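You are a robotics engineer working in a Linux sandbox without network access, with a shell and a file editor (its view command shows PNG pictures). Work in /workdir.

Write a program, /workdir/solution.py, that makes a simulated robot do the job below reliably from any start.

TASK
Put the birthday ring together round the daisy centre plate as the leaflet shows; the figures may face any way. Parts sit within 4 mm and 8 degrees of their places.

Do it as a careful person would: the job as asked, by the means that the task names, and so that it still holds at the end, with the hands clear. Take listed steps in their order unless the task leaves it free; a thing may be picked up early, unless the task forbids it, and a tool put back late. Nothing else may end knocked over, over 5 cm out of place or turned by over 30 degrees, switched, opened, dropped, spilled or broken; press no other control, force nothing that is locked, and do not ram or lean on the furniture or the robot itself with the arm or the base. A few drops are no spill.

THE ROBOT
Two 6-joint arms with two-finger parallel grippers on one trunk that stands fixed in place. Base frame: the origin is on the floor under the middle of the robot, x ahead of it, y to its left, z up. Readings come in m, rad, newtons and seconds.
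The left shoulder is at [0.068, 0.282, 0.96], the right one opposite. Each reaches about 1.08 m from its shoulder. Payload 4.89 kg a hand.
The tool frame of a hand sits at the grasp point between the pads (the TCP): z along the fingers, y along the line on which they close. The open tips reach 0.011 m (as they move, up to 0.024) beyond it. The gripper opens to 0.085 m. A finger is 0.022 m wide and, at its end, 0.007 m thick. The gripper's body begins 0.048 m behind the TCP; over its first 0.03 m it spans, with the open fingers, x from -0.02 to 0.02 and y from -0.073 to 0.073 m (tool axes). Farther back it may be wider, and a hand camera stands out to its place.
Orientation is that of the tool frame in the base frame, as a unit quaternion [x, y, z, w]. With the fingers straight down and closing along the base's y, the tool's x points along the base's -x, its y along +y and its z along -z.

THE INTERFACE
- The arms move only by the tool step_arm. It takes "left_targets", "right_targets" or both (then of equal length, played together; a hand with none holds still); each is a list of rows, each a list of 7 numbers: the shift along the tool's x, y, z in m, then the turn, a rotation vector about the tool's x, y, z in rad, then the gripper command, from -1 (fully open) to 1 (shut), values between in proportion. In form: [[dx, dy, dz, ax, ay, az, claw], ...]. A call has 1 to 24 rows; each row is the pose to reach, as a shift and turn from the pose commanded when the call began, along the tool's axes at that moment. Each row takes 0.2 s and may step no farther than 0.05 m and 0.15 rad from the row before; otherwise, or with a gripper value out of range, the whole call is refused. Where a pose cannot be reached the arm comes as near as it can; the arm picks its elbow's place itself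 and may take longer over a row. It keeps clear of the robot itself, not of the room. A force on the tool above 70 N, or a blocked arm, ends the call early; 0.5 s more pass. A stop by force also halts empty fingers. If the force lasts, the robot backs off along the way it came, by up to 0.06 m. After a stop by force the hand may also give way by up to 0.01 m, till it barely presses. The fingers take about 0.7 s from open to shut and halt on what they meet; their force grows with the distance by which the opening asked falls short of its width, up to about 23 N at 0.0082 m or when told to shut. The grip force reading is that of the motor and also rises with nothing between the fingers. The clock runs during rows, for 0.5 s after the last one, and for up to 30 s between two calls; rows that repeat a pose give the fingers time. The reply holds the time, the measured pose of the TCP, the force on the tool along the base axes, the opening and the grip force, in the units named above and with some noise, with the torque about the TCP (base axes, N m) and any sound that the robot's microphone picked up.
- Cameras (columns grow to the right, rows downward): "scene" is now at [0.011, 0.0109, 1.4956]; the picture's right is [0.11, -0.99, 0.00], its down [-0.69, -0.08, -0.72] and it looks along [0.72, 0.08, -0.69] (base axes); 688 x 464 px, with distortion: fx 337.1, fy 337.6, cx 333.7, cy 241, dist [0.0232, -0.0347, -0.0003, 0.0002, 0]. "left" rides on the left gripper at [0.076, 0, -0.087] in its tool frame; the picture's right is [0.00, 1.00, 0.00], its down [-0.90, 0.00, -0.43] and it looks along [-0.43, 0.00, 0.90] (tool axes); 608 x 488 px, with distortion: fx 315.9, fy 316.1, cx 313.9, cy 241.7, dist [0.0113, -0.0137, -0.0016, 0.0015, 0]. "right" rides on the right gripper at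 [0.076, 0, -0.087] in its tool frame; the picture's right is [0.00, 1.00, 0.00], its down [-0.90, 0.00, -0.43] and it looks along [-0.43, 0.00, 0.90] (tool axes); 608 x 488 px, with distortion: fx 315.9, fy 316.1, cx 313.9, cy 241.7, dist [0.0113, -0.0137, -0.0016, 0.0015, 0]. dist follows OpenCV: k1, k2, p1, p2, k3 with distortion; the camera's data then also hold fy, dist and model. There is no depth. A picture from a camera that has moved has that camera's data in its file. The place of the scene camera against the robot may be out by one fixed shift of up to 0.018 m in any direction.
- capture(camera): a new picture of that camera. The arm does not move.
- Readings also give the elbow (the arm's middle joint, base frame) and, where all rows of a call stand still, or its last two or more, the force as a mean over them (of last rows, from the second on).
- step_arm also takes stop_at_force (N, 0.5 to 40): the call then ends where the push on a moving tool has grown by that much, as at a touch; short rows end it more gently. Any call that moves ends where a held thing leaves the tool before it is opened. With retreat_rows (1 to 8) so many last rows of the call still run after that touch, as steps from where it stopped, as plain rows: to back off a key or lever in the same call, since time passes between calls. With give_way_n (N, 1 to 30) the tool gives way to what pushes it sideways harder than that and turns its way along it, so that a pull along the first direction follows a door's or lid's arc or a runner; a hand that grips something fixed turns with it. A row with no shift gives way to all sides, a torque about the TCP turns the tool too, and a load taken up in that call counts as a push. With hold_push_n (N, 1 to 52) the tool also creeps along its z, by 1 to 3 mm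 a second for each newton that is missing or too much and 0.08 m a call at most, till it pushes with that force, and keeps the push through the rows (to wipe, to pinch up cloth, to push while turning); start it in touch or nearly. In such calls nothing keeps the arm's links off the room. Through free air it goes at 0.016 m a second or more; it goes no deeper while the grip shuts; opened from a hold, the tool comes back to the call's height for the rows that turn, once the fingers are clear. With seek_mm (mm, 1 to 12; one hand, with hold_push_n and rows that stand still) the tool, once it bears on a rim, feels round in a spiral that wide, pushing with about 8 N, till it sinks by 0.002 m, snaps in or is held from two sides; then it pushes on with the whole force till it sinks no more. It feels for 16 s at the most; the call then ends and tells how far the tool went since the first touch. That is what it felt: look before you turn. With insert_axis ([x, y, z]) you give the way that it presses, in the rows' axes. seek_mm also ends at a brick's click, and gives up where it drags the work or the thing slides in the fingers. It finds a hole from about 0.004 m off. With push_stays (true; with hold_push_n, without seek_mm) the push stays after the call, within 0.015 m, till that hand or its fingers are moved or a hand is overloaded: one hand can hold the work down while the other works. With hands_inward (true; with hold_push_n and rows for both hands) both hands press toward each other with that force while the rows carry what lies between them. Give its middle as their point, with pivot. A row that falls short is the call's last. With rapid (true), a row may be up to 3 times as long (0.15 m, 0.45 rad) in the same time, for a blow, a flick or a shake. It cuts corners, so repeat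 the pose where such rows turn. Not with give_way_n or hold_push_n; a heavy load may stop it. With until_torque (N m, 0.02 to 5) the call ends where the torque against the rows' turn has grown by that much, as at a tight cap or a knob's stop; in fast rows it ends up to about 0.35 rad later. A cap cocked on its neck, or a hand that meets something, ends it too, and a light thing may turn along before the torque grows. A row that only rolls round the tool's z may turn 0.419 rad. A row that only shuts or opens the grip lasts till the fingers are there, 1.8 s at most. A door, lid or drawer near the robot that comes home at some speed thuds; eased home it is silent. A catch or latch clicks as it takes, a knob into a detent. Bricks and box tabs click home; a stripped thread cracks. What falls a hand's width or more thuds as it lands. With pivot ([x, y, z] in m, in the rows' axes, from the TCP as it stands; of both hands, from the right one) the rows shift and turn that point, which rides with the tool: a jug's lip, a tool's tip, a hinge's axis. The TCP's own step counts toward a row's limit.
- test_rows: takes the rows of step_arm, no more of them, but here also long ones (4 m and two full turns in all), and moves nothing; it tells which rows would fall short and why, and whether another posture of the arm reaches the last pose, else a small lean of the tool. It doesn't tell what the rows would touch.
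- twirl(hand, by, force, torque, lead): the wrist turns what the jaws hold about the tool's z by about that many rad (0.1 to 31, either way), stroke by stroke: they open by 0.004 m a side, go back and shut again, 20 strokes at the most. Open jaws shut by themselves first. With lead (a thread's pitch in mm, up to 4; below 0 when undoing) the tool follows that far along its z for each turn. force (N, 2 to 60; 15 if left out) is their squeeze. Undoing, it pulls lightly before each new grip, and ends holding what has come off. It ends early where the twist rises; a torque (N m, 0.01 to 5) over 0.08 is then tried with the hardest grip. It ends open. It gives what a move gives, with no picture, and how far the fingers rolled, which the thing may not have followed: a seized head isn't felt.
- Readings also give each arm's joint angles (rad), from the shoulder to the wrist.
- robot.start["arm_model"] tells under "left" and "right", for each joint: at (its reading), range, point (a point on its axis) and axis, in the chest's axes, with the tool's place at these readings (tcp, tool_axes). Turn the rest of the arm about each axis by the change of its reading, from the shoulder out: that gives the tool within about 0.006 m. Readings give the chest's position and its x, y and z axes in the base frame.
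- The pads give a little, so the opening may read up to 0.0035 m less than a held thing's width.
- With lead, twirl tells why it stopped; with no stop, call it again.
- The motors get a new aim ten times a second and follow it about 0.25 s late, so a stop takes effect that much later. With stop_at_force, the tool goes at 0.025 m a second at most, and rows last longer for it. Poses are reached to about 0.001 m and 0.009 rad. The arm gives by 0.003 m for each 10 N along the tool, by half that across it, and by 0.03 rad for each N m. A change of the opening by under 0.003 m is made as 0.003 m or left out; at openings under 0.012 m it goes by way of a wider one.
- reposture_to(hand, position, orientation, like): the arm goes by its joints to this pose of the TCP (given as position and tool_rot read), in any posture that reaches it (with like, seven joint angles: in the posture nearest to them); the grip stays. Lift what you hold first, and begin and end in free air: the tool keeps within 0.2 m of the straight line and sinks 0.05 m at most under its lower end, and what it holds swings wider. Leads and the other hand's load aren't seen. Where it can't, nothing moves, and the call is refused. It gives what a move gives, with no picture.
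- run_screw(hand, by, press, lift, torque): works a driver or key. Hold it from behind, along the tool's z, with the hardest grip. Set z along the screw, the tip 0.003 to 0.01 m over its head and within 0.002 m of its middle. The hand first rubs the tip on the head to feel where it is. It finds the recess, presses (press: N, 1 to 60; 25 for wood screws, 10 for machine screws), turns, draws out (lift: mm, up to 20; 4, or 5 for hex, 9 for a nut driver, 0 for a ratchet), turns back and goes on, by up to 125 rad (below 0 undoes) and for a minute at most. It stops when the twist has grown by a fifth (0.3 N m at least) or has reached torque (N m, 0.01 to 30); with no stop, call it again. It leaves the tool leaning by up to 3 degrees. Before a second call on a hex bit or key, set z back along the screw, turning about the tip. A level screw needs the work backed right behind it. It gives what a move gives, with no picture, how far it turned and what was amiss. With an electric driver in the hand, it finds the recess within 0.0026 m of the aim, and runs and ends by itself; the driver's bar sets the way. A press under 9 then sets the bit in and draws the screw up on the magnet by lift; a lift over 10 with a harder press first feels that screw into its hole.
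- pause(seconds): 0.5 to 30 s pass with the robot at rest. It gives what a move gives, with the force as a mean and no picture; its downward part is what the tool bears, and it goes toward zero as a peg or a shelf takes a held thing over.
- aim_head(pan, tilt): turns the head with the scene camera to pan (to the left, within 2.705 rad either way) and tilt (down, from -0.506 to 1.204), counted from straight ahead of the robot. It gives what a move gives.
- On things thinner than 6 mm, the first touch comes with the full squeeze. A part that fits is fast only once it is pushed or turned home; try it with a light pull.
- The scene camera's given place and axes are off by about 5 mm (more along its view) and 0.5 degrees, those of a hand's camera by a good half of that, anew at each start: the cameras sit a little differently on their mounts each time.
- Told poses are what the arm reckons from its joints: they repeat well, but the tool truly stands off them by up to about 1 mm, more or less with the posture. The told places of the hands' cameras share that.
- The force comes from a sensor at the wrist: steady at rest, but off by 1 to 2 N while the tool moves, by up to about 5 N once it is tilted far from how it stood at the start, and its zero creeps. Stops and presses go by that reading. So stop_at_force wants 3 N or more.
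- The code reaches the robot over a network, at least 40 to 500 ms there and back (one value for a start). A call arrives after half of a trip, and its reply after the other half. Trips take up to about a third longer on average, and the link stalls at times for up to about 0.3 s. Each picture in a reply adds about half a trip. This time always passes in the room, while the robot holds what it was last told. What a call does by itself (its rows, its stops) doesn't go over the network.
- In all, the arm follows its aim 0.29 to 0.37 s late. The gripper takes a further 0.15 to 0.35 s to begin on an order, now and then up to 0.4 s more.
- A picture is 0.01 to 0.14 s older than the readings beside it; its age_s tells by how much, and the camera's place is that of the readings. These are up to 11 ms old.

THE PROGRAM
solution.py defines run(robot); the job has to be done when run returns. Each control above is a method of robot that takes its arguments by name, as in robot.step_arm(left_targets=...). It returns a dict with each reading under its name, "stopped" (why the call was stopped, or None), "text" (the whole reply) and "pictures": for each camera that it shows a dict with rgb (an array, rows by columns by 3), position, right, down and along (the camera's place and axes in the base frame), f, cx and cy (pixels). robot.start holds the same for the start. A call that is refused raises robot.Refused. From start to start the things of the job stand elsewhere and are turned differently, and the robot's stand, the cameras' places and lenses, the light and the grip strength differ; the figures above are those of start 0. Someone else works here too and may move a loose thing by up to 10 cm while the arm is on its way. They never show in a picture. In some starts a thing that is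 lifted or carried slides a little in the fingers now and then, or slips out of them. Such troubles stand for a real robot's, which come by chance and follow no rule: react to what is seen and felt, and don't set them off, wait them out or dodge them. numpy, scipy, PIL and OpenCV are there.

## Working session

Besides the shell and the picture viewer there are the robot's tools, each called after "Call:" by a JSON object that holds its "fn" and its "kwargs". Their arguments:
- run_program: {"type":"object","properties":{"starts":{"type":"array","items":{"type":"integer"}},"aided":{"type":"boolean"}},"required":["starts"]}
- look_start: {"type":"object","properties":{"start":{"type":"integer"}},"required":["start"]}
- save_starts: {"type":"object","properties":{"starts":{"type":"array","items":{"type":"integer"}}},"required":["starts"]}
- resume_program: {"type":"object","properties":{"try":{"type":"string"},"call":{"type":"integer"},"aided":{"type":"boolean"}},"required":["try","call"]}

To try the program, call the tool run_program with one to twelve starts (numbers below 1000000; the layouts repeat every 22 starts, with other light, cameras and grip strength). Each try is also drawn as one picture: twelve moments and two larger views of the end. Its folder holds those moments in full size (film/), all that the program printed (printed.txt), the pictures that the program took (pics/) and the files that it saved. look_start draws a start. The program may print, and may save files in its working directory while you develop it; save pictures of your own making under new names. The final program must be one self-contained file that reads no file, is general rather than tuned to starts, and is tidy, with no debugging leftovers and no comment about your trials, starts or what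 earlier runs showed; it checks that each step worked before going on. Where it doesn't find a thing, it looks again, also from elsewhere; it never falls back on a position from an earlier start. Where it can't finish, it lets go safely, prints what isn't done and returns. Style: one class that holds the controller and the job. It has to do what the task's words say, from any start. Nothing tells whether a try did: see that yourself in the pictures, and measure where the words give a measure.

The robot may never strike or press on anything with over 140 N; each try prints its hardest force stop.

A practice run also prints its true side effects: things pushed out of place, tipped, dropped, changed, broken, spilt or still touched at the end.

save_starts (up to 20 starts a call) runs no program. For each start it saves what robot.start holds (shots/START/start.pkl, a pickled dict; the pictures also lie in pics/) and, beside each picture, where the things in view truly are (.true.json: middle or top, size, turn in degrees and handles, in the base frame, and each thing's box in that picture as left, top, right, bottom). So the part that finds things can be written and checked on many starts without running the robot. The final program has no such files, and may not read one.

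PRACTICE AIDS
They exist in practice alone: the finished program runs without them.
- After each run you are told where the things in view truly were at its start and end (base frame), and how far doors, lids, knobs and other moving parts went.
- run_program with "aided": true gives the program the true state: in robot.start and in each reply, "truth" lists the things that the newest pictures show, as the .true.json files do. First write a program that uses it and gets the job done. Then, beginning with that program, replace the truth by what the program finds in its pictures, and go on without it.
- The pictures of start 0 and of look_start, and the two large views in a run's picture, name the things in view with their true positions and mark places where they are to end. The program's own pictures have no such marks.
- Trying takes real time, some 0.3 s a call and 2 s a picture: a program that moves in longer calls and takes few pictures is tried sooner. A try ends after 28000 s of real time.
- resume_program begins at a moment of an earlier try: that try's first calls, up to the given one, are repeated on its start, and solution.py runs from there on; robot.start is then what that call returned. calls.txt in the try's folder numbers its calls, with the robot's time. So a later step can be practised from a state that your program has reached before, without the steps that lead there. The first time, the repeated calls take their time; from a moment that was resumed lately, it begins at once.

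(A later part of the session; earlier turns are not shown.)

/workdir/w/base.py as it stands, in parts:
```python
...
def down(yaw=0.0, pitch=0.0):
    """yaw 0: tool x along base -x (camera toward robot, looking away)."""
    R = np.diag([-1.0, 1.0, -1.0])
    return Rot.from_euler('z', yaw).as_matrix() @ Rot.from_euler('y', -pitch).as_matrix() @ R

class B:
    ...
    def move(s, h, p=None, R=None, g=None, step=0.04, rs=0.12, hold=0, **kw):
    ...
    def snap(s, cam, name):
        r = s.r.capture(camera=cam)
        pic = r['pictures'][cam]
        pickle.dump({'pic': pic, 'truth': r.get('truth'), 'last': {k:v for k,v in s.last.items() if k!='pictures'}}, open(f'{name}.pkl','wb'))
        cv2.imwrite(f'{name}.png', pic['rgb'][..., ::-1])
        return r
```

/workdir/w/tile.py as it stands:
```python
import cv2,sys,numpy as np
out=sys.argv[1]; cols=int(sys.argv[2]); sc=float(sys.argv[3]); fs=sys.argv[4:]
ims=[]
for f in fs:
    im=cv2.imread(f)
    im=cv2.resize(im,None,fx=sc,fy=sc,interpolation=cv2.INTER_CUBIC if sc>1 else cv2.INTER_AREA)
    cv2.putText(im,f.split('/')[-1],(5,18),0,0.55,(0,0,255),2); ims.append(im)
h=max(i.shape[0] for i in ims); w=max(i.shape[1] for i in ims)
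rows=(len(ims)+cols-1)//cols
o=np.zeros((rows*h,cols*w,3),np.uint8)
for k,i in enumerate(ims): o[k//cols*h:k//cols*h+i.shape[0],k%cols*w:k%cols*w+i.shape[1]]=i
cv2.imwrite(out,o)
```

Call:
{"fn": "run_program", "kwargs": {"starts": [0], "aided": true}}

```text
start 0: the program ran to its end; ended at 99 s after 52 calls; force stops 0; side effects: none; picture: runs/005_start0/film.png
truly, at the start (base frame, m): daisy centre plate middle [0.881, 0.132, 0.75], turned -176.0 degrees; green ring piece middle [0.85, 0.345, 0.75], turned 0.0 degrees; brass candle holder middle [0.624, -0.163, 0.752], turned 109.0 degrees; cream candle middle [0.808, -0.073, 0.779], turned -85.0 degrees; heart figure middle [0.729, -0.014, 0.764], turned 161.0 degrees; yellow ring piece middle [0.656, 0.367, 0.75], turned 1.0 degrees; brass candle holder middle [0.662, 0.187, 0.752], turned -7.0 degrees; cream candle middle [0.813, -0.126, 0.779], turned -85.0 degrees; daisy figure middle [0.883, -0.117, 0.767], turned -20.0 degrees; orange ring piece middle [0.977, 0.347, 0.75], turned -5.0 degrees; brass candle holder middle [0.757, 0.04, 0.752], turned -52.0 degrees; cream candle middle [0.818, -0.179, 0.779], turned -85.0 degrees; ladybird figure middle [0.916, -0.173, 0.77], turned 109.0 degrees; blue ring piece middle [0.759, 0.354, 0.75], turned 0.0 degrees; brass candle holder middle [0.924, -0.274, 0.752], turned 61.0 degrees; cream candle middle [0.822, -0.232, 0.779], turned -85.0 degrees
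truly, at the end (base frame, m): daisy centre plate middle [0.881, 0.132, 0.75], turned -176.0 degrees; green ring piece middle [0.85, 0.345, 0.75], turned 0.0 degrees; brass candle holder middle [0.624, -0.163, 0.752], turned 109.0 degrees; cream candle middle [0.808, -0.073, 0.779], turned -85.0 degrees; heart figure middle [0.729, -0.014, 0.764], turned 161.0 degrees; yellow ring piece middle [0.656, 0.367, 0.75], turned 1.0 degrees; brass candle holder middle [0.662, 0.187, 0.752], turned -7.0 degrees; cream candle middle [0.813, -0.126, 0.779], turned -85.0 degrees; daisy figure middle [0.883, -0.117, 0.767], turned -20.0 degrees; orange ring piece middle [0.977, 0.347, 0.75], turned -5.0 degrees; brass candle holder middle [0.757, 0.04, 0.752], turned -52.0 degrees; cream candle middle [0.818, -0.179, 0.779], turned -85.0 degrees; ladybird figure middle [0.916, -0.173, 0.77], turned 109.0 degrees; blue ring piece middle [0.759, 0.354, 0.75], turned 0.0 degrees; brass candle holder middle [0.924, -0.274, 0.752], turned 61.0 degrees; cream candle middle [0.822, -0.232, 0.779], turned -85.0 degrees
y0 [0.7018 0.367  0.8691] [0.7017, 0.3669, 0.8686]
y1 [0.6879 0.3998 0.8691] [0.6873, 0.4, 0.8694]
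y2 [0.656  0.4128 0.8691] [0.6558, 0.4131, 0.869]
y3 [0.7018 0.367  0.8691] [0.7012, 0.367, 0.8689]
y4 [0.6879 0.3342 0.8691] [0.6877, 0.3343, 0.8692]
y5 [0.656  0.3212 0.8691] [0.6558, 0.3215, 0.8694]
y6 [0.6222 0.3361 0.8691] [0.622, 0.3359, 0.8691]
y7 [0.679  0.3312 0.845 ] [0.6786, 0.3311, 0.8447]
y8 [0.7016 0.367  0.845 ] [0.7014, 0.3673, 0.8444]
y9 [0.6304 0.367  0.8499] [0.6297, 0.367, 0.8509]
STOP stopped in row 3 (left hand): the arm was blocked (forearm on something outside); the commanded pose is now the measured one
y10 [0.6675 0.4031 0.8454] [0.6232, 0.3556, 0.8543]
y11 [0.6301 0.367  0.9568] [0.6301, 0.3669, 0.9568]
0.0644
0.0423
0.0212
0.0
p0 [0.8913 0.132  0.8583] [0.8909, 0.1315, 0.858]
p1 [0.8882 0.1246 0.8583] [0.8879, 0.124, 0.8579]
p2 [0.881  0.112  0.8568] [0.8811, 0.1118, 0.856]
p3 [0.8592 0.112  0.8543] [0.8588, 0.1118, 0.8536]
p4 [0.8459 0.1469 0.8512] [0.8459, 0.1466, 0.851]
p5 [0.8882 0.1394 0.8583] [0.8874, 0.1398, 0.8578]
h0 [0.7325 0.0504 0.845 ] [0.732, 0.0508, 0.8448]
h1 [0.7597 0.0516 0.845 ] [0.7595, 0.0518, 0.8449]
h2 [0.7506 0.03   0.845 ] [0.7503, 0.0303, 0.8443]
```

View /workdir/runs/005_start0/film.png

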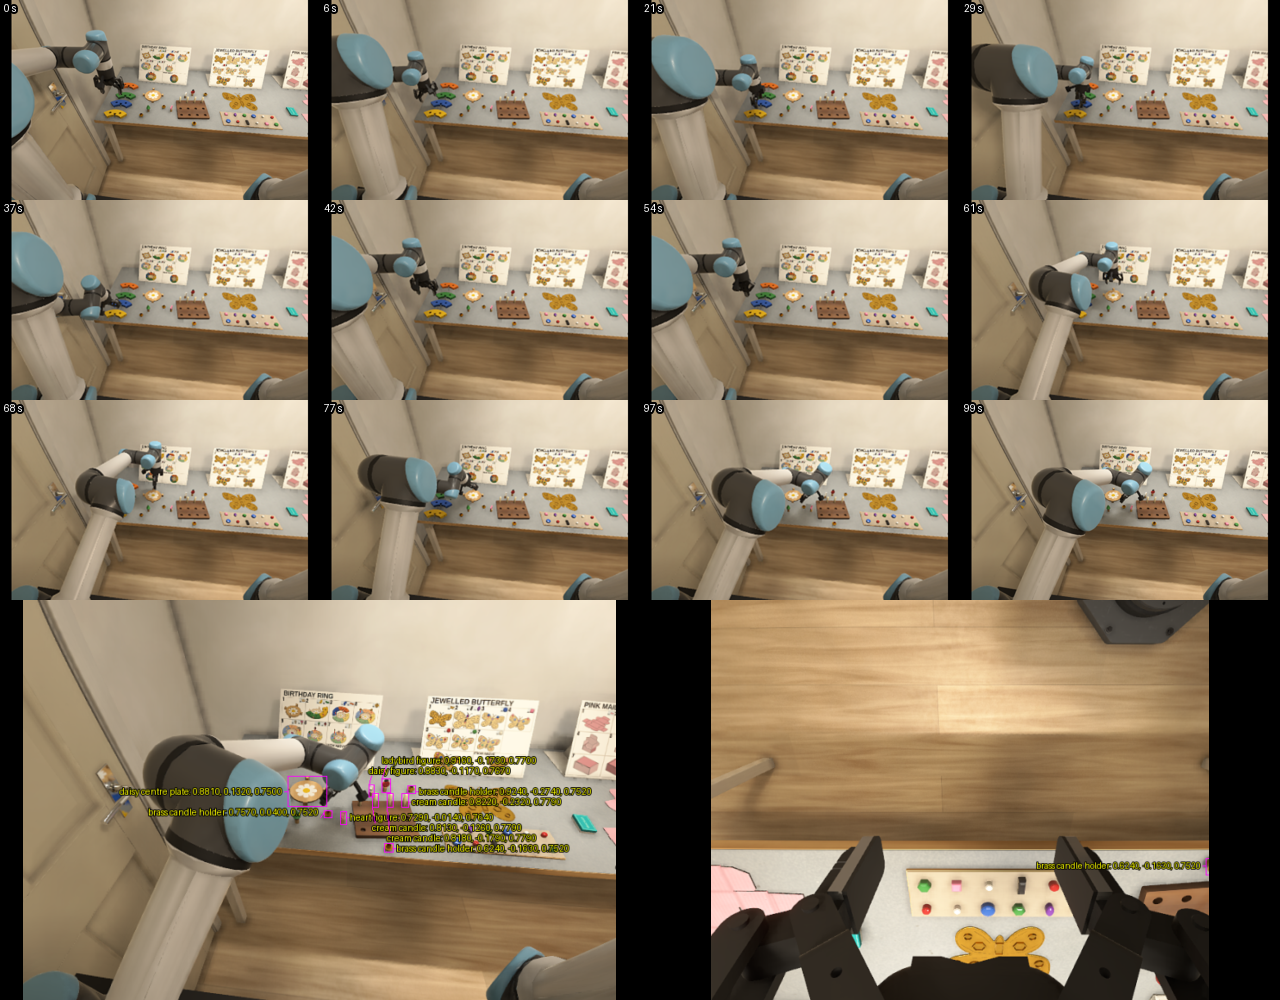

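```bash
cd /workdir && python3 -c "
import pickle
for n in ('y9','y10'):
    d=pickle.load(open(f'runs/005_start0/{n}.pkl','rb')); print({k:v for k,v in d['last'].items() if k.startswith('left')})
"; d=runs/005_start0; python3 w/tile.py w/a.png 3 0.9 $d/y2.png $d/y10.png $d/y11.png $d/f-0.5.png $d/f0.5.png $d/f1.png
```

```text
{'left_position': [0.6297, 0.367, 0.8509], 'left_tool_rot': [-0.001, 0.98, 0.0, 0.201], 'left_wrist_force': [0.6, -0.1, 2.1], 'left_mean force': [0.27, 0.06, 2.4], 'left_torque': [0.0, 0.19, 0.0], 'left_opening': 0.0851, 'left_grasp_force': 0.1, 'left_joint angles': [-0.173, 0.353, 0.0, 2.194, 2.946, 1.503, -0.159], 'left_elbow': [0.2061, 0.4381, 1.359], "left joints allow a turn about the tool's z of": [2.793, -3.142]}
{'left_position': [0.6232, 0.3556, 0.8543], 'left_tool_rot': [0.001, 0.983, -0.012, 0.184], 'left_wrist_force': [-0.2, 0.7, 1.3], 'left_torque': [-0.08, 0.05, -0.05], 'left_opening': 0.0851, 'left_grasp_force': 0.0, 'left_joint angles': [-0.162, 0.33, 0.0, 2.187, 2.876, 1.489, -0.15], 'left_elbow': [0.1971, 0.4348, 1.3619], "left joints allow a turn about the tool's z of": [2.793, -3.142]}
```

View /workdir/w/a.png

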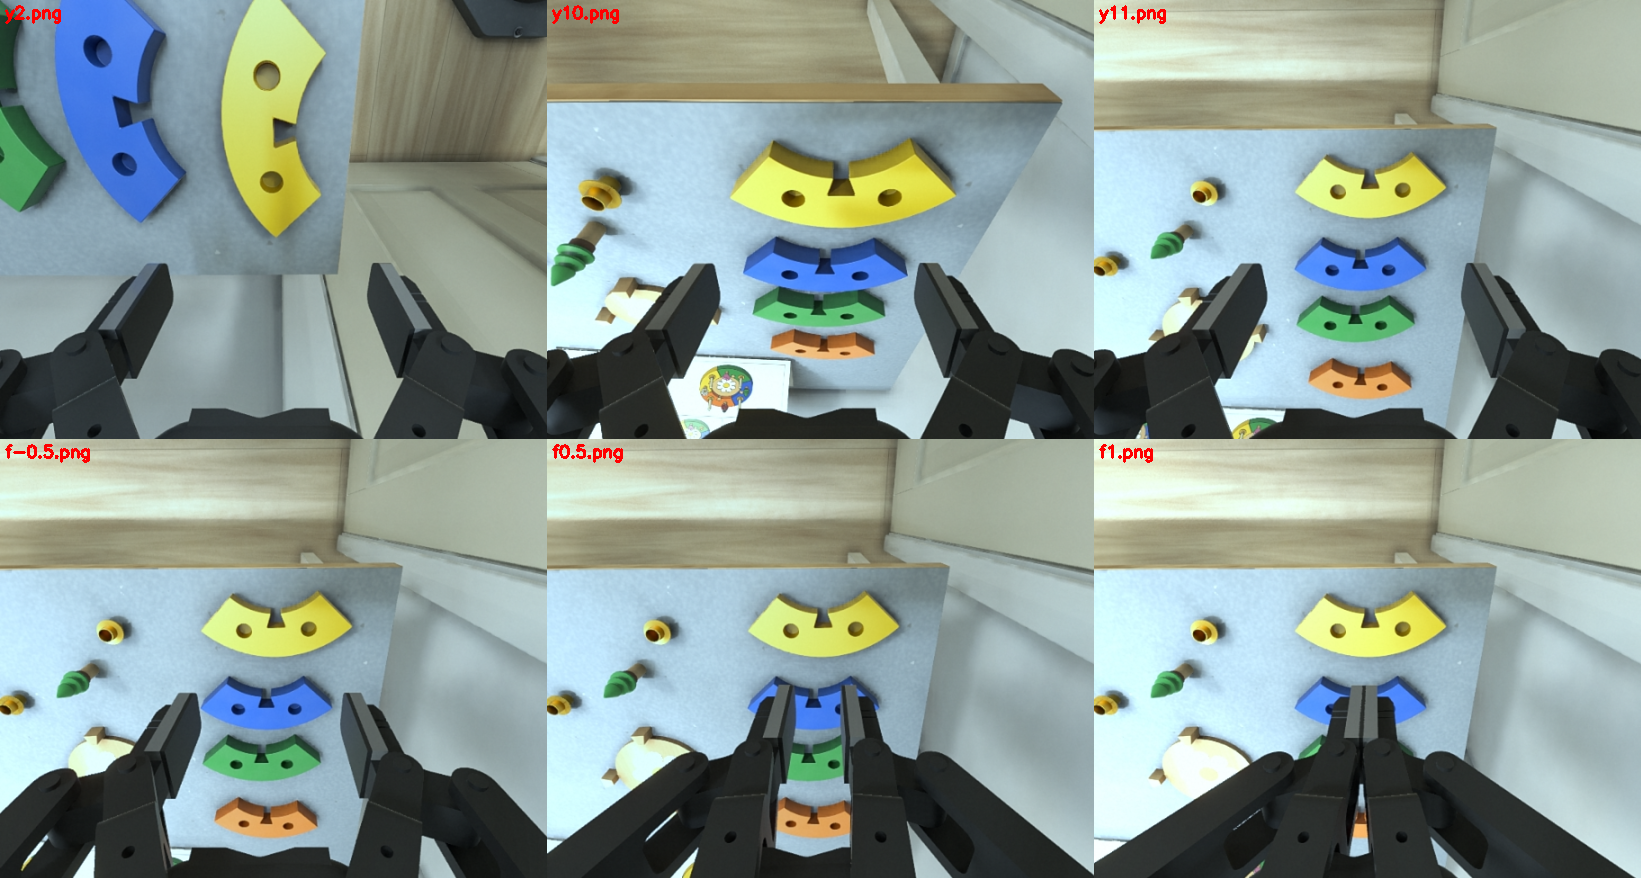

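```bash
cd /workdir && cat > w/dev.py <<'E'
import numpy as np, cv2, pickle
from scipy.spatial.transform import Rotation as Rot
from scipy.optimize import least_squares
from scipy.ndimage import map_coordinates, gaussian_filter1d
np.set_printoptions(precision=4,suppress=True,linewidth=150)
a=np.arcsin(0.4305); MOUNT=np.array([[0,-np.cos(a),-np.sin(a)],[1,0,0],[0,-np.sin(a),np.cos(a)]])
def load(f):
    d=pickle.load(open(f,'rb')); p=d['pic']
    C=np.c_[p['right'],p['down'],p['along']]; U,_,V=np.linalg.svd(C); C=U@V
    return dict(img=p['rgb'].astype(np.float32),C=C,c=np.array(p['position']),T=C@MOUNT.T,K=(p['f'],p['fy'],p['cx'],p['cy']),d=p['dist'],last=d['last'],name=f)
def cam(v,cal):
    return v['c']+v['T']@cal[:3], v['T']@Rot.from_rotvec(cal[3:6]).as_matrix()@MOUNT
def proj(v,cal,P,dk=None):
    c,C=cam(v,cal); Q=(P-c)@C; x=Q[...,0]/Q[...,2]; y=Q[...,1]/Q[...,2]
    k1,k2,p1,p2,k3=v['d']; r=x*x+y*y; g=1+k1*r+k2*r*r
    fx,fy,cx,cy=v['K']
    if dk is not None: fx,fy,cx,cy=fx*(1+dk[0]),fy*(1+dk[0]),cx+dk[1]*316,cy+dk[2]*316
    return np.stack([fx*(x*g+2*p1*x*y+p2*(r+2*x*x))+cx, fy*(y*g+p1*(r+2*y*y)+2*p2*x*y)+cy],-1)
def seg(a,b,n,m=0.12):
    t=np.linspace(m,1-m,n)[:,None]; a=np.array(a,float);b=np.array(b,float)
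    return a+(b-a)*t, np.tile((b-a)/np.linalg.norm(b-a),(n,1))
def arc(c,r,a0,a1,n):
    t=a0+(a1-a0)*(np.arange(n)+.5)/n; s=np.sign(a1-a0)
    return np.array(c)+r*np.c_[np.cos(t),np.sin(t),0*t], s*np.c_[-np.sin(t),np.cos(t),0*t]
def cat(l): return np.vstack([x[0] for x in l]),np.vstack([x[1] for x in l]),np.concatenate([[i]*len(x[0]) for i,x in enumerate(l)])
def edges(v,uv,n,rng):
    s=np.arange(-rng-2,rng+2.01,0.25); t=np.c_[-n[:,1],n[:,0]]
    pts=uv[:,None,None]+s[None,:,None,None]*n[:,None,None]+np.array([-1,0,1])[None,None,:,None]*t[:,None,None]
    pr=np.stack([map_coordinates(v['img'][...,k],[pts[...,1],pts[...,0]],order=1,mode='nearest').mean(2) for k in range(3)],-1)
    g=np.linalg.norm(gaussian_filter1d(pr,2.5,axis=1,order=1),axis=-1)*4
    w=g*np.exp(-.5*(s/(rng*0.8))**2)*(abs(s)<=rng); pk=np.zeros_like(g,bool); pk[:,1:-1]=(g[:,1:-1]>=g[:,2:])&(g[:,1:-1]>g[:,:-2])
    i=np.clip((w*pk).argmax(1),1,len(s)-2); r=np.arange(len(uv))
    a,b,c=g[r,i-1],g[r,i],g[r,i+1]; off=s[i]+0.25*0.5*(a-c)/np.minimum(a-2*b+c,-1e-6)
    ok=(b>6)&pk[r,i]&(uv[:,0]>5)&(uv[:,0]<602)&(uv[:,1]>5)&(uv[:,1]<482)
    return uv+off[:,None]*n, ok
def fit(views,model,x0,sig,rngs=(12,8,5,3,2,2),mask=None):
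    """model(x,v)->(uvfun(P), P,T,ids,vis)"""
    x=x0.copy(); free=sig>0
    for rng in rngs:
        obs=[]
        for v in views:
            f,P,T,ids,vis=model(x,v); uv=f(P); t=f(P+T*1e-4)-uv; t/=np.linalg.norm(t,axis=1)[:,None]; n=np.c_[t[:,1],-t[:,0]]
            e,ok=edges(v,uv,n,rng); ok&=vis
            if mask: ok&=mask(v,uv)
            obs.append((e,n,ok,ids))
        def res(z):
            y=x0.copy(); y[free]+=z*sig[free]; o=[]
            for v,(e,n,ok,ids) in zip(views,obs):
                f,P,*_=model(y,v); o.append(((f(P)-e)*n).sum(1)[ok])
            return np.concatenate(o+[z*0.3])
        r=least_squares(res,((x-x0)[free]/sig[free]),loss='cauchy',f_scale=max(0.25,rng/8),max_nfev=15)
        x=x0.copy(); x[free]+=r.x*sig[free]
    out=[]
    for v,(e,n,ok,ids) in zip(views,obs):
        f,P,*_=model(x,v); d=((f(P)-e)*n).sum(1); out.append((d,ok,ids,f(P)))
    return x,out
def draw(v,uv,ok,fn,sc=4,pad=12):
    lo=np.maximum(uv.min(0).astype(int)-pad,0); hi=np.minimum(uv.max(0).astype(int)+pad,[607,487])
    im=cv2.resize(v['img'][lo[1]:hi[1],lo[0]:hi[0],::-1].astype(np.uint8),None,fx=sc,fy=sc,interpolation=cv2.INTER_CUBIC)
    for p,o in zip(uv,ok): cv2.circle(im,tuple(int(round(t*16)) for t in (p-lo+.5)*sc-.5),20,(0,0,255) if o else (255,0,255),-1,cv2.LINE_AA,4)
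    cv2.imwrite(fn,im)
def rz(a): return Rot.from_euler('z',a).as_matrix()
def rect(v,cal,ctr,yaw,half,res,fn=None):
    g=np.arange(-half,half,res)+res/2; X,Y=np.meshgrid(g,-g); P=np.stack([X,Y,0*X],-1)@rz(yaw).T+ctr
    uv=proj(v,cal,P).astype(np.float32); im=cv2.remap(v['img'],uv[...,0],uv[...,1],cv2.INTER_CUBIC).clip(0,255).astype(np.uint8)
    if fn: cv2.imwrite(fn,im[...,::-1])
    return im
E
cat > w/m1.py <<'E'
from dev import *
def piece(s):
    Ri,Ro,gap,a,b,Rb,rh,Rh,be=s
    q=np.pi/4; L=[arc([0,0,0],Ro,-q+.03,q-.03,50)]
    for sg in (1,-1):
        u=np.array([np.cos(q),sg*np.sin(q),0]); nn=np.array([np.sin(q),-sg*np.cos(q),0])*gap
        L.append(seg(u*Ro+nn,u*Ri+nn,14) if sg>0 else seg(u*Ri+nn,u*Ro+nn,14))
        L.append(arc([0,0,0],Ri,q-.04,.13,14) if sg>0 else arc([0,0,0],Ri,-.13,-q+.04,14))
        L.append(seg([Ri,a,0],[Rb,b,0],6,.2) if sg>0 else seg([Rb,-b,0],[Ri,-a,0],6,.2))
        L.append(arc([Rh*np.cos(be),sg*Rh*np.sin(be),0],rh,0,-2*np.pi,20))
    L.append(seg([Rb,b,0],[Rb,-b,0],6,.2))
    return cat(L)
def mask(v,uv): return (uv[:,1]<285)|((abs(uv[:,0]-300)<105)&(uv[:,1]<445))
if __name__=='__main__':
    views=[load(f'../runs/005_start0/y{k}.pkl') for k in range(12)]
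    for i,v in enumerate(views): v['i']=i
    def model(x,v):
        P,T,ids=piece(x[10:19]); R=rz(x[9]); P=P@R.T+x[6:9]+x[22+3*v['i']:25+3*v['i']]; T=T@R.T
        c,_=cam(v,x[:6]); N=np.c_[T[:,1],-T[:,0],0*T[:,0]]; w=((c-P)*N).sum(1)/(c[2]-P[:,2])
        return (lambda P:proj(v,x[:6],P,x[19:22])),P,T,ids,(w<0)|(w>0.12)
    x0=np.r_[0,0.005,0.003,0,0,0, 0.656-0.0805,0.366,0.76,0.017, .066,.115,0,.005,.009,.081,.0085,.09,0.33, 0,0,0, np.zeros(36)]
    sig=np.r_[[.005]*3,[.01]*3,[.005]*3,.02,[.002]*8,.05,[0]*3,[0.]*36]
    x,out=fit(views,model,x0,sig,(14,14,10,8,5,3,2,2))
    def rep():
        print('cal',x[:6]*1e3,'pose',x[6:10],'\nshape',x[10:18]*1e3,np.degrees(x[18]),'dk',x[19:22]); print([round(float(np.median(abs(d[ok]))),2) for d,ok,*_ in out]); print((x[22:].reshape(-1,3)*1e3).round(2).T)
    rep()
    sig[22:]=0.00003
    x,out=fit(views,model,x,sig,(3,2,2)); rep()
    sig[19:22]=.01
    x2=x; x,out=fit(views,model,x,sig,(2,2)); rep()
    np.save('x1.npy',x2)
    draw(views[0],out[0][3],out[0][1],'a.png')
E
cd w && time python3 m1.py
```

```text
cal [ 1.6148  6.3147 -0.0972 -7.3106 -1.639  -0.6308] pose [0.5752 0.3651 0.7593 0.0248] 
shape [ 64.9841 114.4534   0.907    5.1751  10.2923  80.4745   8.3628  89.7988] 22.50584464204468 dk [0. 0. 0.]
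[0.11, 0.22, 0.25, 0.26, 0.14, 0.32, 0.16, 0.15, 0.12, 0.27, 0.15, 0.06]
[[0. 0. 0. 0. 0. 0. 0. 0. 0. 0. 0. 0.]
 [0. 0. 0. 0. 0. 0. 0. 0. 0. 0. 0. 0.]
 [0. 0. 0. 0. 0. 0. 0. 0. 0. 0. 0. 0.]]
cal [ 1.8993  6.4137  0.0608 -6.8973 -2.3556 -0.6527] pose [0.5751 0.3652 0.7593 0.0251] 
shape [ 64.9634 114.3513   0.8806   5.2466  10.2865  80.3814   8.3643  89.6929] 22.502082926644302 dk [0. 0. 0.]
[0.08, 0.08, 0.1, 0.08, 0.14, 0.09, 0.09, 0.11, 0.08, 0.07, 0.07, 0.05]
[[ 0.08 -0.01 -0.03  0.1   0.   -0.07  0.38  0.05 -0.   -0.01  0.02 -0.  ]
 [-0.   -0.27  0.   -0.23  0.02 -0.01  0.02  0.22 -0.13  0.11 -0.01 -0.01]
 [-0.01 -0.44 -0.02  0.    0.    0.    0.    0.01  0.23 -0.42  0.    0.  ]]
cal [ 1.8095  6.3973  0.2933 -5.7126 -1.7834  0.0576] pose [0.5751 0.3652 0.7593 0.0248] 
shape [ 64.972  114.3583   0.886    5.2484  10.2895  80.388    8.3631  89.7003] 22.501351097602473 dk [-0.0011 -0.0015 -0.0007]
[0.07, 0.08, 0.09, 0.08, 0.14, 0.1, 0.09, 0.11, 0.08, 0.07, 0.06, 0.06]
[[ 0.08 -0.02 -0.04  0.1   0.   -0.07  0.38  0.05  0.   -0.02  0.03  0.  ]
 [-0.01 -0.27  0.01 -0.24  0.03 -0.01  0.03  0.22 -0.14  0.11 -0.01 -0.01]
 [-0.01 -0.44 -0.03  0.    0.    0.01  0.    0.02  0.23 -0.42 -0.    0.  ]]
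real	0m9.985s
user	0m15.534s
sys	0m0.140s
```

View /workdir/w/a.png

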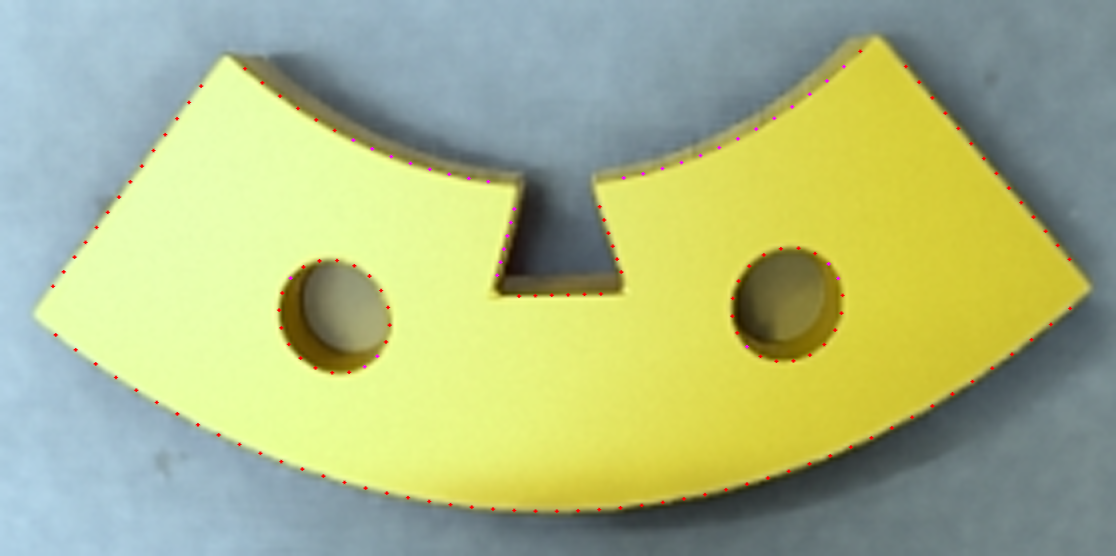

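```bash
cd /workdir/w && cat > m2.py <<'E'
from dev import *
from m1 import mask
x1=np.load('x1.npy'); cal=x1[:6]
def plate(s):
    Rp,hp,r0,r1,a,b,ht,ry=s; L=[]
    for k in range(4):
        R=rz(k*np.pi/2); l=[arc([0,0,hp],Rp,.2,np.pi/2-.2,20),seg([r0,-a,ht],[r1,-b,ht],6,.2),seg([r1,-b,ht],[r1,b,ht],6,.2),seg([r1,b,ht],[r0,a,ht],6,.2),seg([r0,a,ht],[r0,-a,ht],4,.25)]
        L+=[(p@R.T,t@R.T) for p,t in l]
    L.append(arc([0,0,hp],ry,0,2*np.pi,20))
    return cat(L)
views=[load(f'../runs/005_start0/p{k}.pkl') for k in range(6)]
for i,v in enumerate(views): v['i']=i
def model(x,v):
    P,T,ids=plate(x[4:12]); R=rz(x[3]); P=P@R.T+x[:3]+x[12+3*v['i']:15+3*v['i']]; T=T@R.T
    c,_=cam(v,cal); N=np.c_[T[:,1],-T[:,0],0*T[:,0]]; w=((c-P)*N).sum(1)/(c[2]-P[:,2])
    return (lambda P:proj(v,cal,P)),P,T,ids,(w<0)|(w>0.15)
x0=np.r_[.881,.1315,.7395,np.radians(4),.0645,.008,.064,.08,.0045,.0095,.02,.0135,np.zeros(18)]
sig=np.r_[.003,.003,0,.02,[.002]*8,[0.00003]*18]
x,out=fit(views,model,x0,sig,(6,5,4,3,2,2))
print(x[:4],x[4:12]*1e3,[round(float(np.median(abs(d[ok]))),2) for d,ok,*_ in out]);print((x[12:].reshape(-1,3)*1e3).round(2).T)
draw(views[4],out[4][3],out[4][1],'a.png',4)
ims=[rect(v,cal,np.r_[x[:2],x[2]+x[10]]+rz(x[3])@[0.072,0,0],x[3],.02,.0001) for v in views]
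cv2.imwrite('b.png',np.vstack([np.hstack(ims[:3]),np.hstack(ims[3:])])[...,::-1])
E
python3 m2.py
```

```text
[0.8804 0.1319 0.7395 0.0691] [63.9964  7.1043 64.837  79.4764  4.1921  8.8652 18.745  13.9149] [0.15, 0.14, 0.13, 0.13, 0.17, 0.18]
[[ 0.05 -0.01  0.    0.08 -0.01 -0.01]
 [ 0.   -0.01  0.13  0.01 -0.14  0.  ]
 [ 0.01  0.2  -0.19 -0.    0.01 -0.01]]
```

View /workdir/w/a.png

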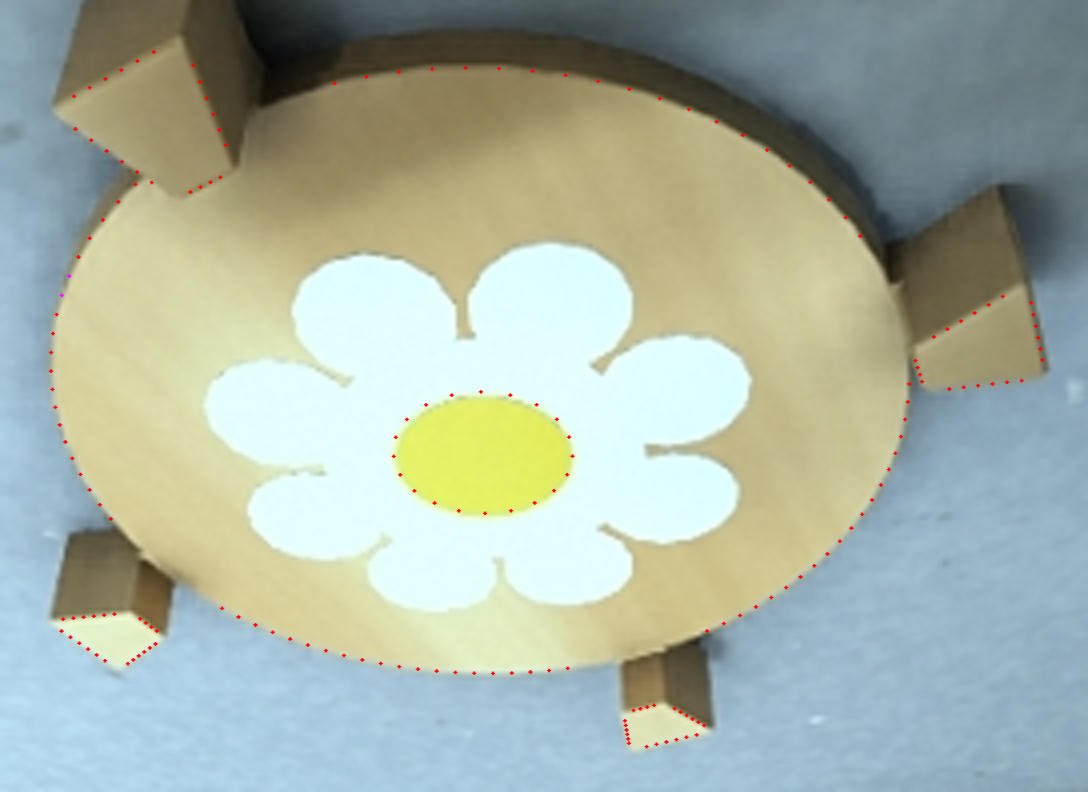

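```bash
cd /workdir && cat w/base.py > solution.py; cat >> solution.py <<'E'

def run(robot):
    b = B(robot)
    def look(h, tgt, yaw, pitch, dist, name, off=0.0, zmin=0.85):
        R = down(yaw, pitch)
        al = R @ np.array([-0.43,0,0.903]); dn = R @ np.array([-0.903,0,-0.43])
        cam = np.array(tgt) - al*dist + dn*off*dist
        p = cam - R @ np.array([0.076,0,-0.087])
        p[2]=max(p[2],zmin)
        b.move(h, [*b.p[h][:2], max(0.9, b.p[h][2])])
        b.move(h, [*p[:2], 0.9], R)
        b.move(h, p, hold=2)
        print(name, p.round(4), b.last[h+'_position'])
        b.snap(h, name)
    look('left', [0.729,-0.014,0.77], 0.33, 0.6, 0.13, 'heart0', 0.0, 0.82)
    look('left', [0.729,-0.014,0.77], -1.9, 0.6, 0.13, 'heart1', 0.0, 0.82)
    look('left', [0.729,-0.014,0.77], -0.33, 0.6, 0.13, 'heart2', 0.0, 0.82)
    look('left', [0.714,0.145,0.77], -0.3, 0.65, 0.13, 'fir0', 0.0, 0.83)
    b.move('left', [0.7,0.1,0.95]); b.move('left', [0.6,0.3,1.0], down())
    for k,(yaw,pitch) in enumerate(((0,0),(1.2,0),(2.4,0),(-1.3,0),(0,0.5))):
        look('right', [0.74,-0.15,0.755], yaw, pitch, 0.23, f'rack{k}', 0.15)
    look('right', [0.916,-0.173,0.77], 0.33, 0.55, 0.13, 'lady0', 0.0, 0.85)
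    look('right', [0.916,-0.173,0.77], 1.6, 0.55, 0.13, 'lady1', 0.0, 0.835)
    look('right', [0.883,-0.117,0.77], 1.22, 0.55, 0.13, 'daisy0', 0.0, 0.85)
    look('right', [0.883,-0.117,0.77], -0.35, 0.55, 0.13, 'daisy1', 0.0, 0.85)
    look('right', [0.818,-0.179,0.79], 0.1, 0.55, 0.13, 'cand0', 0.0, 0.85)
    look('right', [0.624,-0.163,0.755], 0.1, 0.6, 0.1, 'hold0', 0.0, 0.80)
    print([ (t['name'],t['size']) for t in b.last.get('truth',[])])
E
```

```text
(no output)
```

Call:
{"fn": "run_program", "kwargs": {"starts": [0], "aided": true}}

```text
start 0: the program ran to its end; ended at 109 s after 62 calls; force stops 0; side effects: none; picture: runs/006_start0/film.png
truly, at the start (base frame, m): daisy centre plate middle [0.881, 0.132, 0.75], turned -176.0 degrees; green ring piece middle [0.85, 0.345, 0.75], turned 0.0 degrees; brass candle holder middle [0.624, -0.163, 0.752], turned 109.0 degrees; cream candle middle [0.808, -0.073, 0.779], turned -85.0 degrees; heart figure middle [0.729, -0.014, 0.764], turned 161.0 degrees; yellow ring piece middle [0.656, 0.367, 0.75], turned 1.0 degrees; brass candle holder middle [0.662, 0.187, 0.752], turned -7.0 degrees; cream candle middle [0.813, -0.126, 0.779], turned -85.0 degrees; daisy figure middle [0.883, -0.117, 0.767], turned -20.0 degrees; orange ring piece middle [0.977, 0.347, 0.75], turned -5.0 degrees; brass candle holder middle [0.757, 0.04, 0.752], turned -52.0 degrees; cream candle middle [0.818, -0.179, 0.779], turned -85.0 degrees; ladybird figure middle [0.916, -0.173, 0.77], turned 109.0 degrees; blue ring piece middle [0.759, 0.354, 0.75], turned 0.0 degrees; brass candle holder middle [0.924, -0.274, 0.752], turned 61.0 degrees; cream candle middle [0.822, -0.232, 0.779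], turned -85.0 degrees
truly, at the end (base frame, m): daisy centre plate middle [0.881, 0.132, 0.75], turned -176.0 degrees; green ring piece middle [0.85, 0.345, 0.75], turned 0.0 degrees; brass candle holder middle [0.633, -0.219, 0.752], turned 110.0 degrees; cream candle middle [0.808, -0.073, 0.779], turned -85.0 degrees; heart figure middle [0.729, -0.014, 0.764], turned 161.0 degrees; yellow ring piece middle [0.656, 0.367, 0.75], turned 1.0 degrees; brass candle holder middle [0.662, 0.187, 0.752], turned -7.0 degrees; cream candle middle [0.813, -0.126, 0.779], turned -85.0 degrees; daisy figure middle [0.883, -0.117, 0.767], turned -20.0 degrees; orange ring piece middle [0.977, 0.347, 0.75], turned -5.0 degrees; brass candle holder middle [0.757, 0.04, 0.752], turned -52.0 degrees; cream candle middle [0.818, -0.179, 0.779], turned -85.0 degrees; ladybird figure middle [0.916, -0.173, 0.77], turned 109.0 degrees; blue ring piece middle [0.759, 0.354, 0.75], turned 0.0 degrees; brass candle holder middle [0.924, -0.274, 0.752], turned 61.0 degrees; cream candle middle [0.822, -0.232, 0.779], turned -85.0 degrees
heart0 [ 0.7285 -0.0142  0.82  ] [0.7283, -0.0142, 0.8201]
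heart1 [ 0.7292 -0.0135  0.82  ] [0.7288, -0.0134, 0.8205]
heart2 [ 0.7285 -0.0138  0.82  ] [0.7285, -0.0138, 0.8205]
fir0 [0.7117 0.1457 0.83  ] [0.7109, 0.1453, 0.8302]
rack0 [ 0.7483 -0.15    0.8905] [0.749, -0.1494, 0.8908]
rack1 [ 0.743  -0.1423  0.8905] [0.743, -0.1422, 0.8907]
rack2 [ 0.7339 -0.1444  0.8905] [0.7345, -0.1437, 0.8903]
rack3 [ 0.7422 -0.158   0.8905] [0.7366, -0.1464, 0.8902]
rack4 [ 0.6823 -0.15    0.8779] [0.7469, -0.1435, 0.8797]
lady0 [ 0.9172 -0.1726  0.85  ] [0.7356, -0.1407, 0.8426]
lady1 [ 0.916  -0.1717  0.835 ] [0.7429, -0.14, 0.83]
daisy0 [ 0.8834 -0.1158  0.85  ] [0.6918, -0.1795, 0.8155]
daisy1 [ 0.8842 -0.1174  0.85  ] [0.6932, -0.1785, 0.8159]
cand0 [ 0.8192 -0.1789  0.85  ] [0.7532, -0.2353, 0.8499]
hold0 [ 0.6492 -0.1605  0.8   ] [0.7853, -0.4037, 0.805]
[('daisy centre plate', [0.16, 0.16, 0.02]), ('green ring piece', [0.068, 0.162, 0.02]), ('brass candle holder', [0.028, 0.028, 0.024]), ('cream candle', [0.012, 0.012, 0.07]), ('heart figure', [0.034, 0.016, 0.049]), ('yellow ring piece', [0.068, 0.162, 0.02]), ('brass candle holder', [0.028, 0.028, 0.024]), ('cream candle', [0.012, 0.012, 0.07]), ('daisy figure', [0.031, 0.016, 0.054]), ('orange ring piece', [0.068, 0.162, 0.02]), ('brass candle holder', [0.028, 0.028, 0.024]), ('cream candle', [0.012, 0.012, 0.07]), ('ladybird figure', [0.03, 0.016, 0.06]), ('blue ring piece', [0.068, 0.162, 0.02]), ('brass candle holder', [0.028, 0.028, 0.024]), ('cream candle', [0.012, 0.012, 0.07])]
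```

```bash
cd /workdir && python3 - <<'E'
import pickle
for n in ('rack2','rack3','rack4'):
    d=pickle.load(open(f'runs/006_start0/{n}.pkl','rb')); print(n,d['last']['right_joint angles'],[ (k,v) for k,v in d['last'].items() if 'allow' in k or 'short' in k], [l for l in d['last']['text'].split('\n') if ':' not in l[:25]], [t['centre'] for t in d['truth'] if 'brass' in t['name']])
import glob
for f in ['rack0','rack1','rack4','lady0','lady1','daisy0','daisy1','cand0','hold0']:
    d=pickle.load(open(f'runs/006_start0/{f}.pkl','rb')); print(f,d['last']['clock'],[t['centre'] for t in d['last']['truth'] if 'brass' in t['name'] and t['centre'][0]<.65])
E
cat w/base.py > solution.py; cat >> solution.py <<'E'

def run(robot):
    b = B(robot)
    def show(t, r, h='left'):
        print(t, r['clock'], r[h+'_position'], r[h+'_tool_rot'], r[h+'_wrist_force'], r.get(h+'_mean force'), 'stopped', r['stopped'])
    r = b.move('left', [0.7,0.25,0.95], down(0.3,0.2)); show('moved', r)
    for k in range(3): show('pause', robot.pause(seconds=0.5))
    r = b.move('left', [0.7,0.25,0.94], step=0.005); show('small', r)
    for k in range(2): show('pause', robot.pause(seconds=0.5))
    for k in range(4):
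        r = b.move('left', b.p['left']+[0.0003,0,0], hold=1); show('tiny', r)
    r = robot.test_rows(left_targets=[[-0.3,0,0,0,0,0,-1],[-0.5,0,0,0,0,0,-1]]); print(r)
    r = b.move('left', [0.9,0.25,0.94], down())
    r = b.move('left', [1.0,0.25,0.94], down(), step=0.01); print(r['text']); print(r.keys())
    b.p['left']=np.array(r['left_position']); b.R['left']=Rot.from_quat(r['left_tool_rot']).as_matrix()
    r = b.move('left', [0.65,0.04,0.9], down(), g=1); show('over', r)
    r = b.move('left', [0.65,0.04,0.775], hold=1); show('low', r)
    r = b.move('left', [0.65,0.04,0.755], step=0.001, stop_at_force=4); print(r['text'])
    for k in range(2): show('pause', robot.pause(seconds=0.5))
    r = b.move('left', [0.65,0.04,0.9])
    for k,(yaw,pitch) in enumerate(((0,0),(1.2,0),(2.4,0),(0.5,0),(-1.3,0),(0,0.5))):
        if k==0: b.move('left',[0.6,0.3,1.0])
        look(b,'right', [0.74,-0.15,0.755], yaw, pitch, 0.23, f'rack{k}', 0.15)
    look(b,'right', [0.916,-0.173,0.77], 0.33, 0.55, 0.13, 'lady0', 0.0, 0.85)
    look(b,'right', [0.916,-0.173,0.77], 1.6, 0.55, 0.13, 'lady1', 0.0, 0.835)
    look(b,'right', [0.883,-0.117,0.77], 1.22, 0.55, 0.13, 'daisy0', 0.0, 0.85)
    look(b,'right', [0.883,-0.117,0.77], -0.35, 0.55, 0.13, 'daisy1', 0.0, 0.85)
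    look(b,'right', [0.818,-0.179,0.79], 0.1, 0.55, 0.13, 'cand0', 0.0, 0.85)

def look(b,h, tgt, yaw, pitch, dist, name, off=0.0, zmin=0.85):
        R = down(yaw, pitch)
        al = R @ np.array([-0.43,0,0.903]); dn = R @ np.array([-0.903,0,-0.43])
        cam = np.array(tgt) - al*dist + dn*off*dist
        p = cam - R @ np.array([0.076,0,-0.087])
        p[2]=max(p[2],zmin)
        b.move(h, [*b.p[h][:2], max(0.9, b.p[h][2])])
        b.move(h, [*p[:2], 0.9], R)
        b.move(h, p, hold=2)
        print(name, p.round(4), b.last[h+'_position'])
        b.snap(h, name)
E
```

```text
rack2 [0.204, 0.66, 0.0, 1.339, 1.995, 1.571, -2.192] [("right joints allow a turn about the tool's z of", [5.236, -0.873])] ["right joints allow a turn about the tool's z of: [5.236, -0.873]"] [[0.624, -0.163, 0.752], [0.662, 0.187, 0.752], [0.757, 0.04, 0.752], [0.924, -0.274, 0.752]]
rack3 [0.202, 0.663, 0.0, 1.332, 1.991, 1.581, -3.056] [("right joints allow a turn about the tool's z of", [6.109, 0.0])] ["right joints allow a turn about the tool's z of: [6.109, 0.0]"] [[0.624, -0.163, 0.752], [0.662, 0.187, 0.752], [0.757, 0.04, 0.752], [0.924, -0.274, 0.752]]
rack4 [0.204, 0.698, 0.0, 1.302, 1.995, 1.581, -3.065] [("right joints allow a turn about the tool's z of", [6.109, 0.0])] ["right joints allow a turn about the tool's z of: [6.109, 0.0]"] [[0.624, -0.163, 0.752], [0.662, 0.187, 0.752], [0.757, 0.04, 0.752], [0.924, -0.274, 0.752]]
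rack0 44.5 [[0.624, -0.163, 0.752]]
rack1 51.2 [[0.624, -0.163, 0.752]]
rack4 69.2 [[0.624, -0.163, 0.752]]
lady0 74.3 [[0.624, -0.163, 0.752]]
lady1 80.6 [[0.624, -0.163, 0.752]]
daisy0 87.6 [[0.633, -0.219, 0.752]]
daisy1 95.5 [[0.633, -0.219, 0.752]]
cand0 101.5 [[0.633, -0.219, 0.752]]
hold0 107.8 [[0.633, -0.219, 0.752]]
```

Call:
{"fn": "run_program", "kwargs": {"starts": [0]}}

```text
start 0: the program ran to its end; ended at 117 s after 65 calls; force stops 0; side effects: none; picture: runs/007_start0/film.png
truly, at the start (base frame, m): daisy centre plate middle [0.881, 0.132, 0.75], turned -176.0 degrees; green ring piece middle [0.85, 0.345, 0.75], turned 0.0 degrees; brass candle holder middle [0.624, -0.163, 0.752], turned 109.0 degrees; cream candle middle [0.808, -0.073, 0.779], turned -85.0 degrees; heart figure middle [0.729, -0.014, 0.764], turned 161.0 degrees; yellow ring piece middle [0.656, 0.367, 0.75], turned 1.0 degrees; brass candle holder middle [0.662, 0.187, 0.752], turned -7.0 degrees; cream candle middle [0.813, -0.126, 0.779], turned -85.0 degrees; daisy figure middle [0.883, -0.117, 0.767], turned -20.0 degrees; orange ring piece middle [0.977, 0.347, 0.75], turned -5.0 degrees; brass candle holder middle [0.757, 0.04, 0.752], turned -52.0 degrees; cream candle middle [0.818, -0.179, 0.779], turned -85.0 degrees; ladybird figure middle [0.916, -0.173, 0.77], turned 109.0 degrees; blue ring piece middle [0.759, 0.354, 0.75], turned 0.0 degrees; brass candle holder middle [0.924, -0.274, 0.752], turned 61.0 degrees; cream candle middle [0.822, -0.232, 0.779], turned -85.0 degrees
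truly, at the end (base frame, m): daisy centre plate middle [0.881, 0.132, 0.75], turned -176.0 degrees; green ring piece middle [0.85, 0.345, 0.75], turned 0.0 degrees; brass candle holder middle [0.624, -0.163, 0.752], turned 109.0 degrees; cream candle middle [0.808, -0.073, 0.779], turned -85.0 degrees; heart figure middle [0.729, -0.014, 0.764], turned 161.0 degrees; yellow ring piece middle [0.656, 0.367, 0.75], turned 1.0 degrees; brass candle holder middle [0.662, 0.187, 0.752], turned -7.0 degrees; cream candle middle [0.813, -0.126, 0.779], turned -85.0 degrees; daisy figure middle [0.883, -0.117, 0.767], turned -20.0 degrees; orange ring piece middle [0.977, 0.347, 0.75], turned -5.0 degrees; brass candle holder middle [0.757, 0.04, 0.752], turned -52.0 degrees; cream candle middle [0.818, -0.179, 0.779], turned -85.0 degrees; ladybird figure middle [0.916, -0.173, 0.77], turned 109.0 degrees; blue ring piece middle [0.759, 0.354, 0.75], turned 0.0 degrees; brass candle holder middle [0.924, -0.274, 0.752], turned 61.0 degrees; cream candle middle [0.822, -0.232, 0.779], turned -85.0 degrees
, approached as far as the arm can', 'right_position', 'right_tool_rot', 'right_wrist_force', 'right_torque', 'right_opening', 'right_grasp_force', 'right_joint angles', 'right_elbow', "left joints allow a turn about the tool's z of", 'chest position', 'chest axes', 'head pan, tilt', 'pictures'])
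over 24.4 [0.6496, 0.0416, 0.899] [0.004, 1.0, 0.003, 0.003] [-0.4, 0.1, -0.5] None stopped None
low 26.5 [0.6501, 0.0416, 0.7736] [0.003, 1.0, 0.003, 0.003] [-0.7, 0.3, 0.3] None stopped None
STOP stopped in row 15 (left hand): the force on the tool changed by as much as was asked; the commanded pose now lies on the row's line, as far along as the tool got
clock: 30.3
left_position: [0.6499, 0.0419, 0.7635]
left_tool_rot: [0.003, 1.0, 0.003, 0.002]
left_wrist_force: [-0.1, -0.2, 1.4]
left_torque: [0.0, -0.04, 0.02]
left_opening: 0.0
left_grasp_force: 18.8
left_joint angles: [0.38, 0.768, 0.0, 1.531, 2.3, 1.578, 0.374]
left_elbow: [0.3311, 0.3038, 1.2659]
right_position: [0.3968, -0.5978, 1.0166]
right_tool_rot: [0.001, 1.0, 0.001, -0.001]
right_wrist_force: [-0.2, -0.5, -0.1]
right_torque: [0.07, 0.0, 0.0]
right_opening: 0.0851
right_grasp_force: 0.1
right_joint angles: [-0.845, -0.284, 0.0, 2.136, 1.85, 1.571, -0.843]
right_elbow: [-0.0141, -0.326, 1.3679]
left joints allow a turn about the tool's z of: [3.316, -2.618]
chest position: [-0.0001, -0.0001, 0.9601]
chest axes: [[1.0, 0.0, 0.0], [0.0, 1.0, 0.0], [0.0, 0.0, 1.0]]
head pan, tilt: [0.112, 0.768]
stopped in row 15 (left hand): the force on the tool changed by as much as was asked; the commanded pose now lies on the row's line, as far along as the tool got
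pause 31.7 [0.6499, 0.0419, 0.7635] [0.003, 1.0, 0.003, 0.003] [-0.1, -0.3, 0.9] [-0.24, -0.15, 0.92] stopped None
pause 33.1 [0.6499, 0.0419, 0.7635] [0.003, 1.0, 0.003, 0.003] [-0.3, -0.3, 0.9] [-0.35, -0.19, 0.86] stopped None
rack0 [ 0.7483 -0.15    0.8905] [0.7485, -0.1495, 0.8906]
rack1 [ 0.743  -0.1423  0.8905] [0.7433, -0.1421, 0.8902]
rack2 [ 0.7339 -0.1444  0.8905] [0.7344, -0.1441, 0.8904]
rack3 [ 0.7472 -0.146   0.8905] [0.7478, -0.1456, 0.8901]
rack4 [ 0.7422 -0.158   0.8905] [0.7427, -0.1576, 0.8906]
rack5 [ 0.6823 -0.15    0.8779] [0.683, -0.1496, 0.8778]
lady0 [ 0.9172 -0.1726  0.85  ] [0.9172, -0.1726, 0.85]
lady1 [ 0.916  -0.1717  0.835 ] [0.9164, -0.1716, 0.8345]
daisy0 [ 0.8834 -0.1158  0.85  ] [0.8839, -0.1154, 0.85]
daisy1 [ 0.8842 -0.1174  0.85  ] [0.8847, -0.1173, 0.8499]
cand0 [ 0.8192 -0.1789  0.85  ] [0.8197, -0.1785, 0.8501]
```

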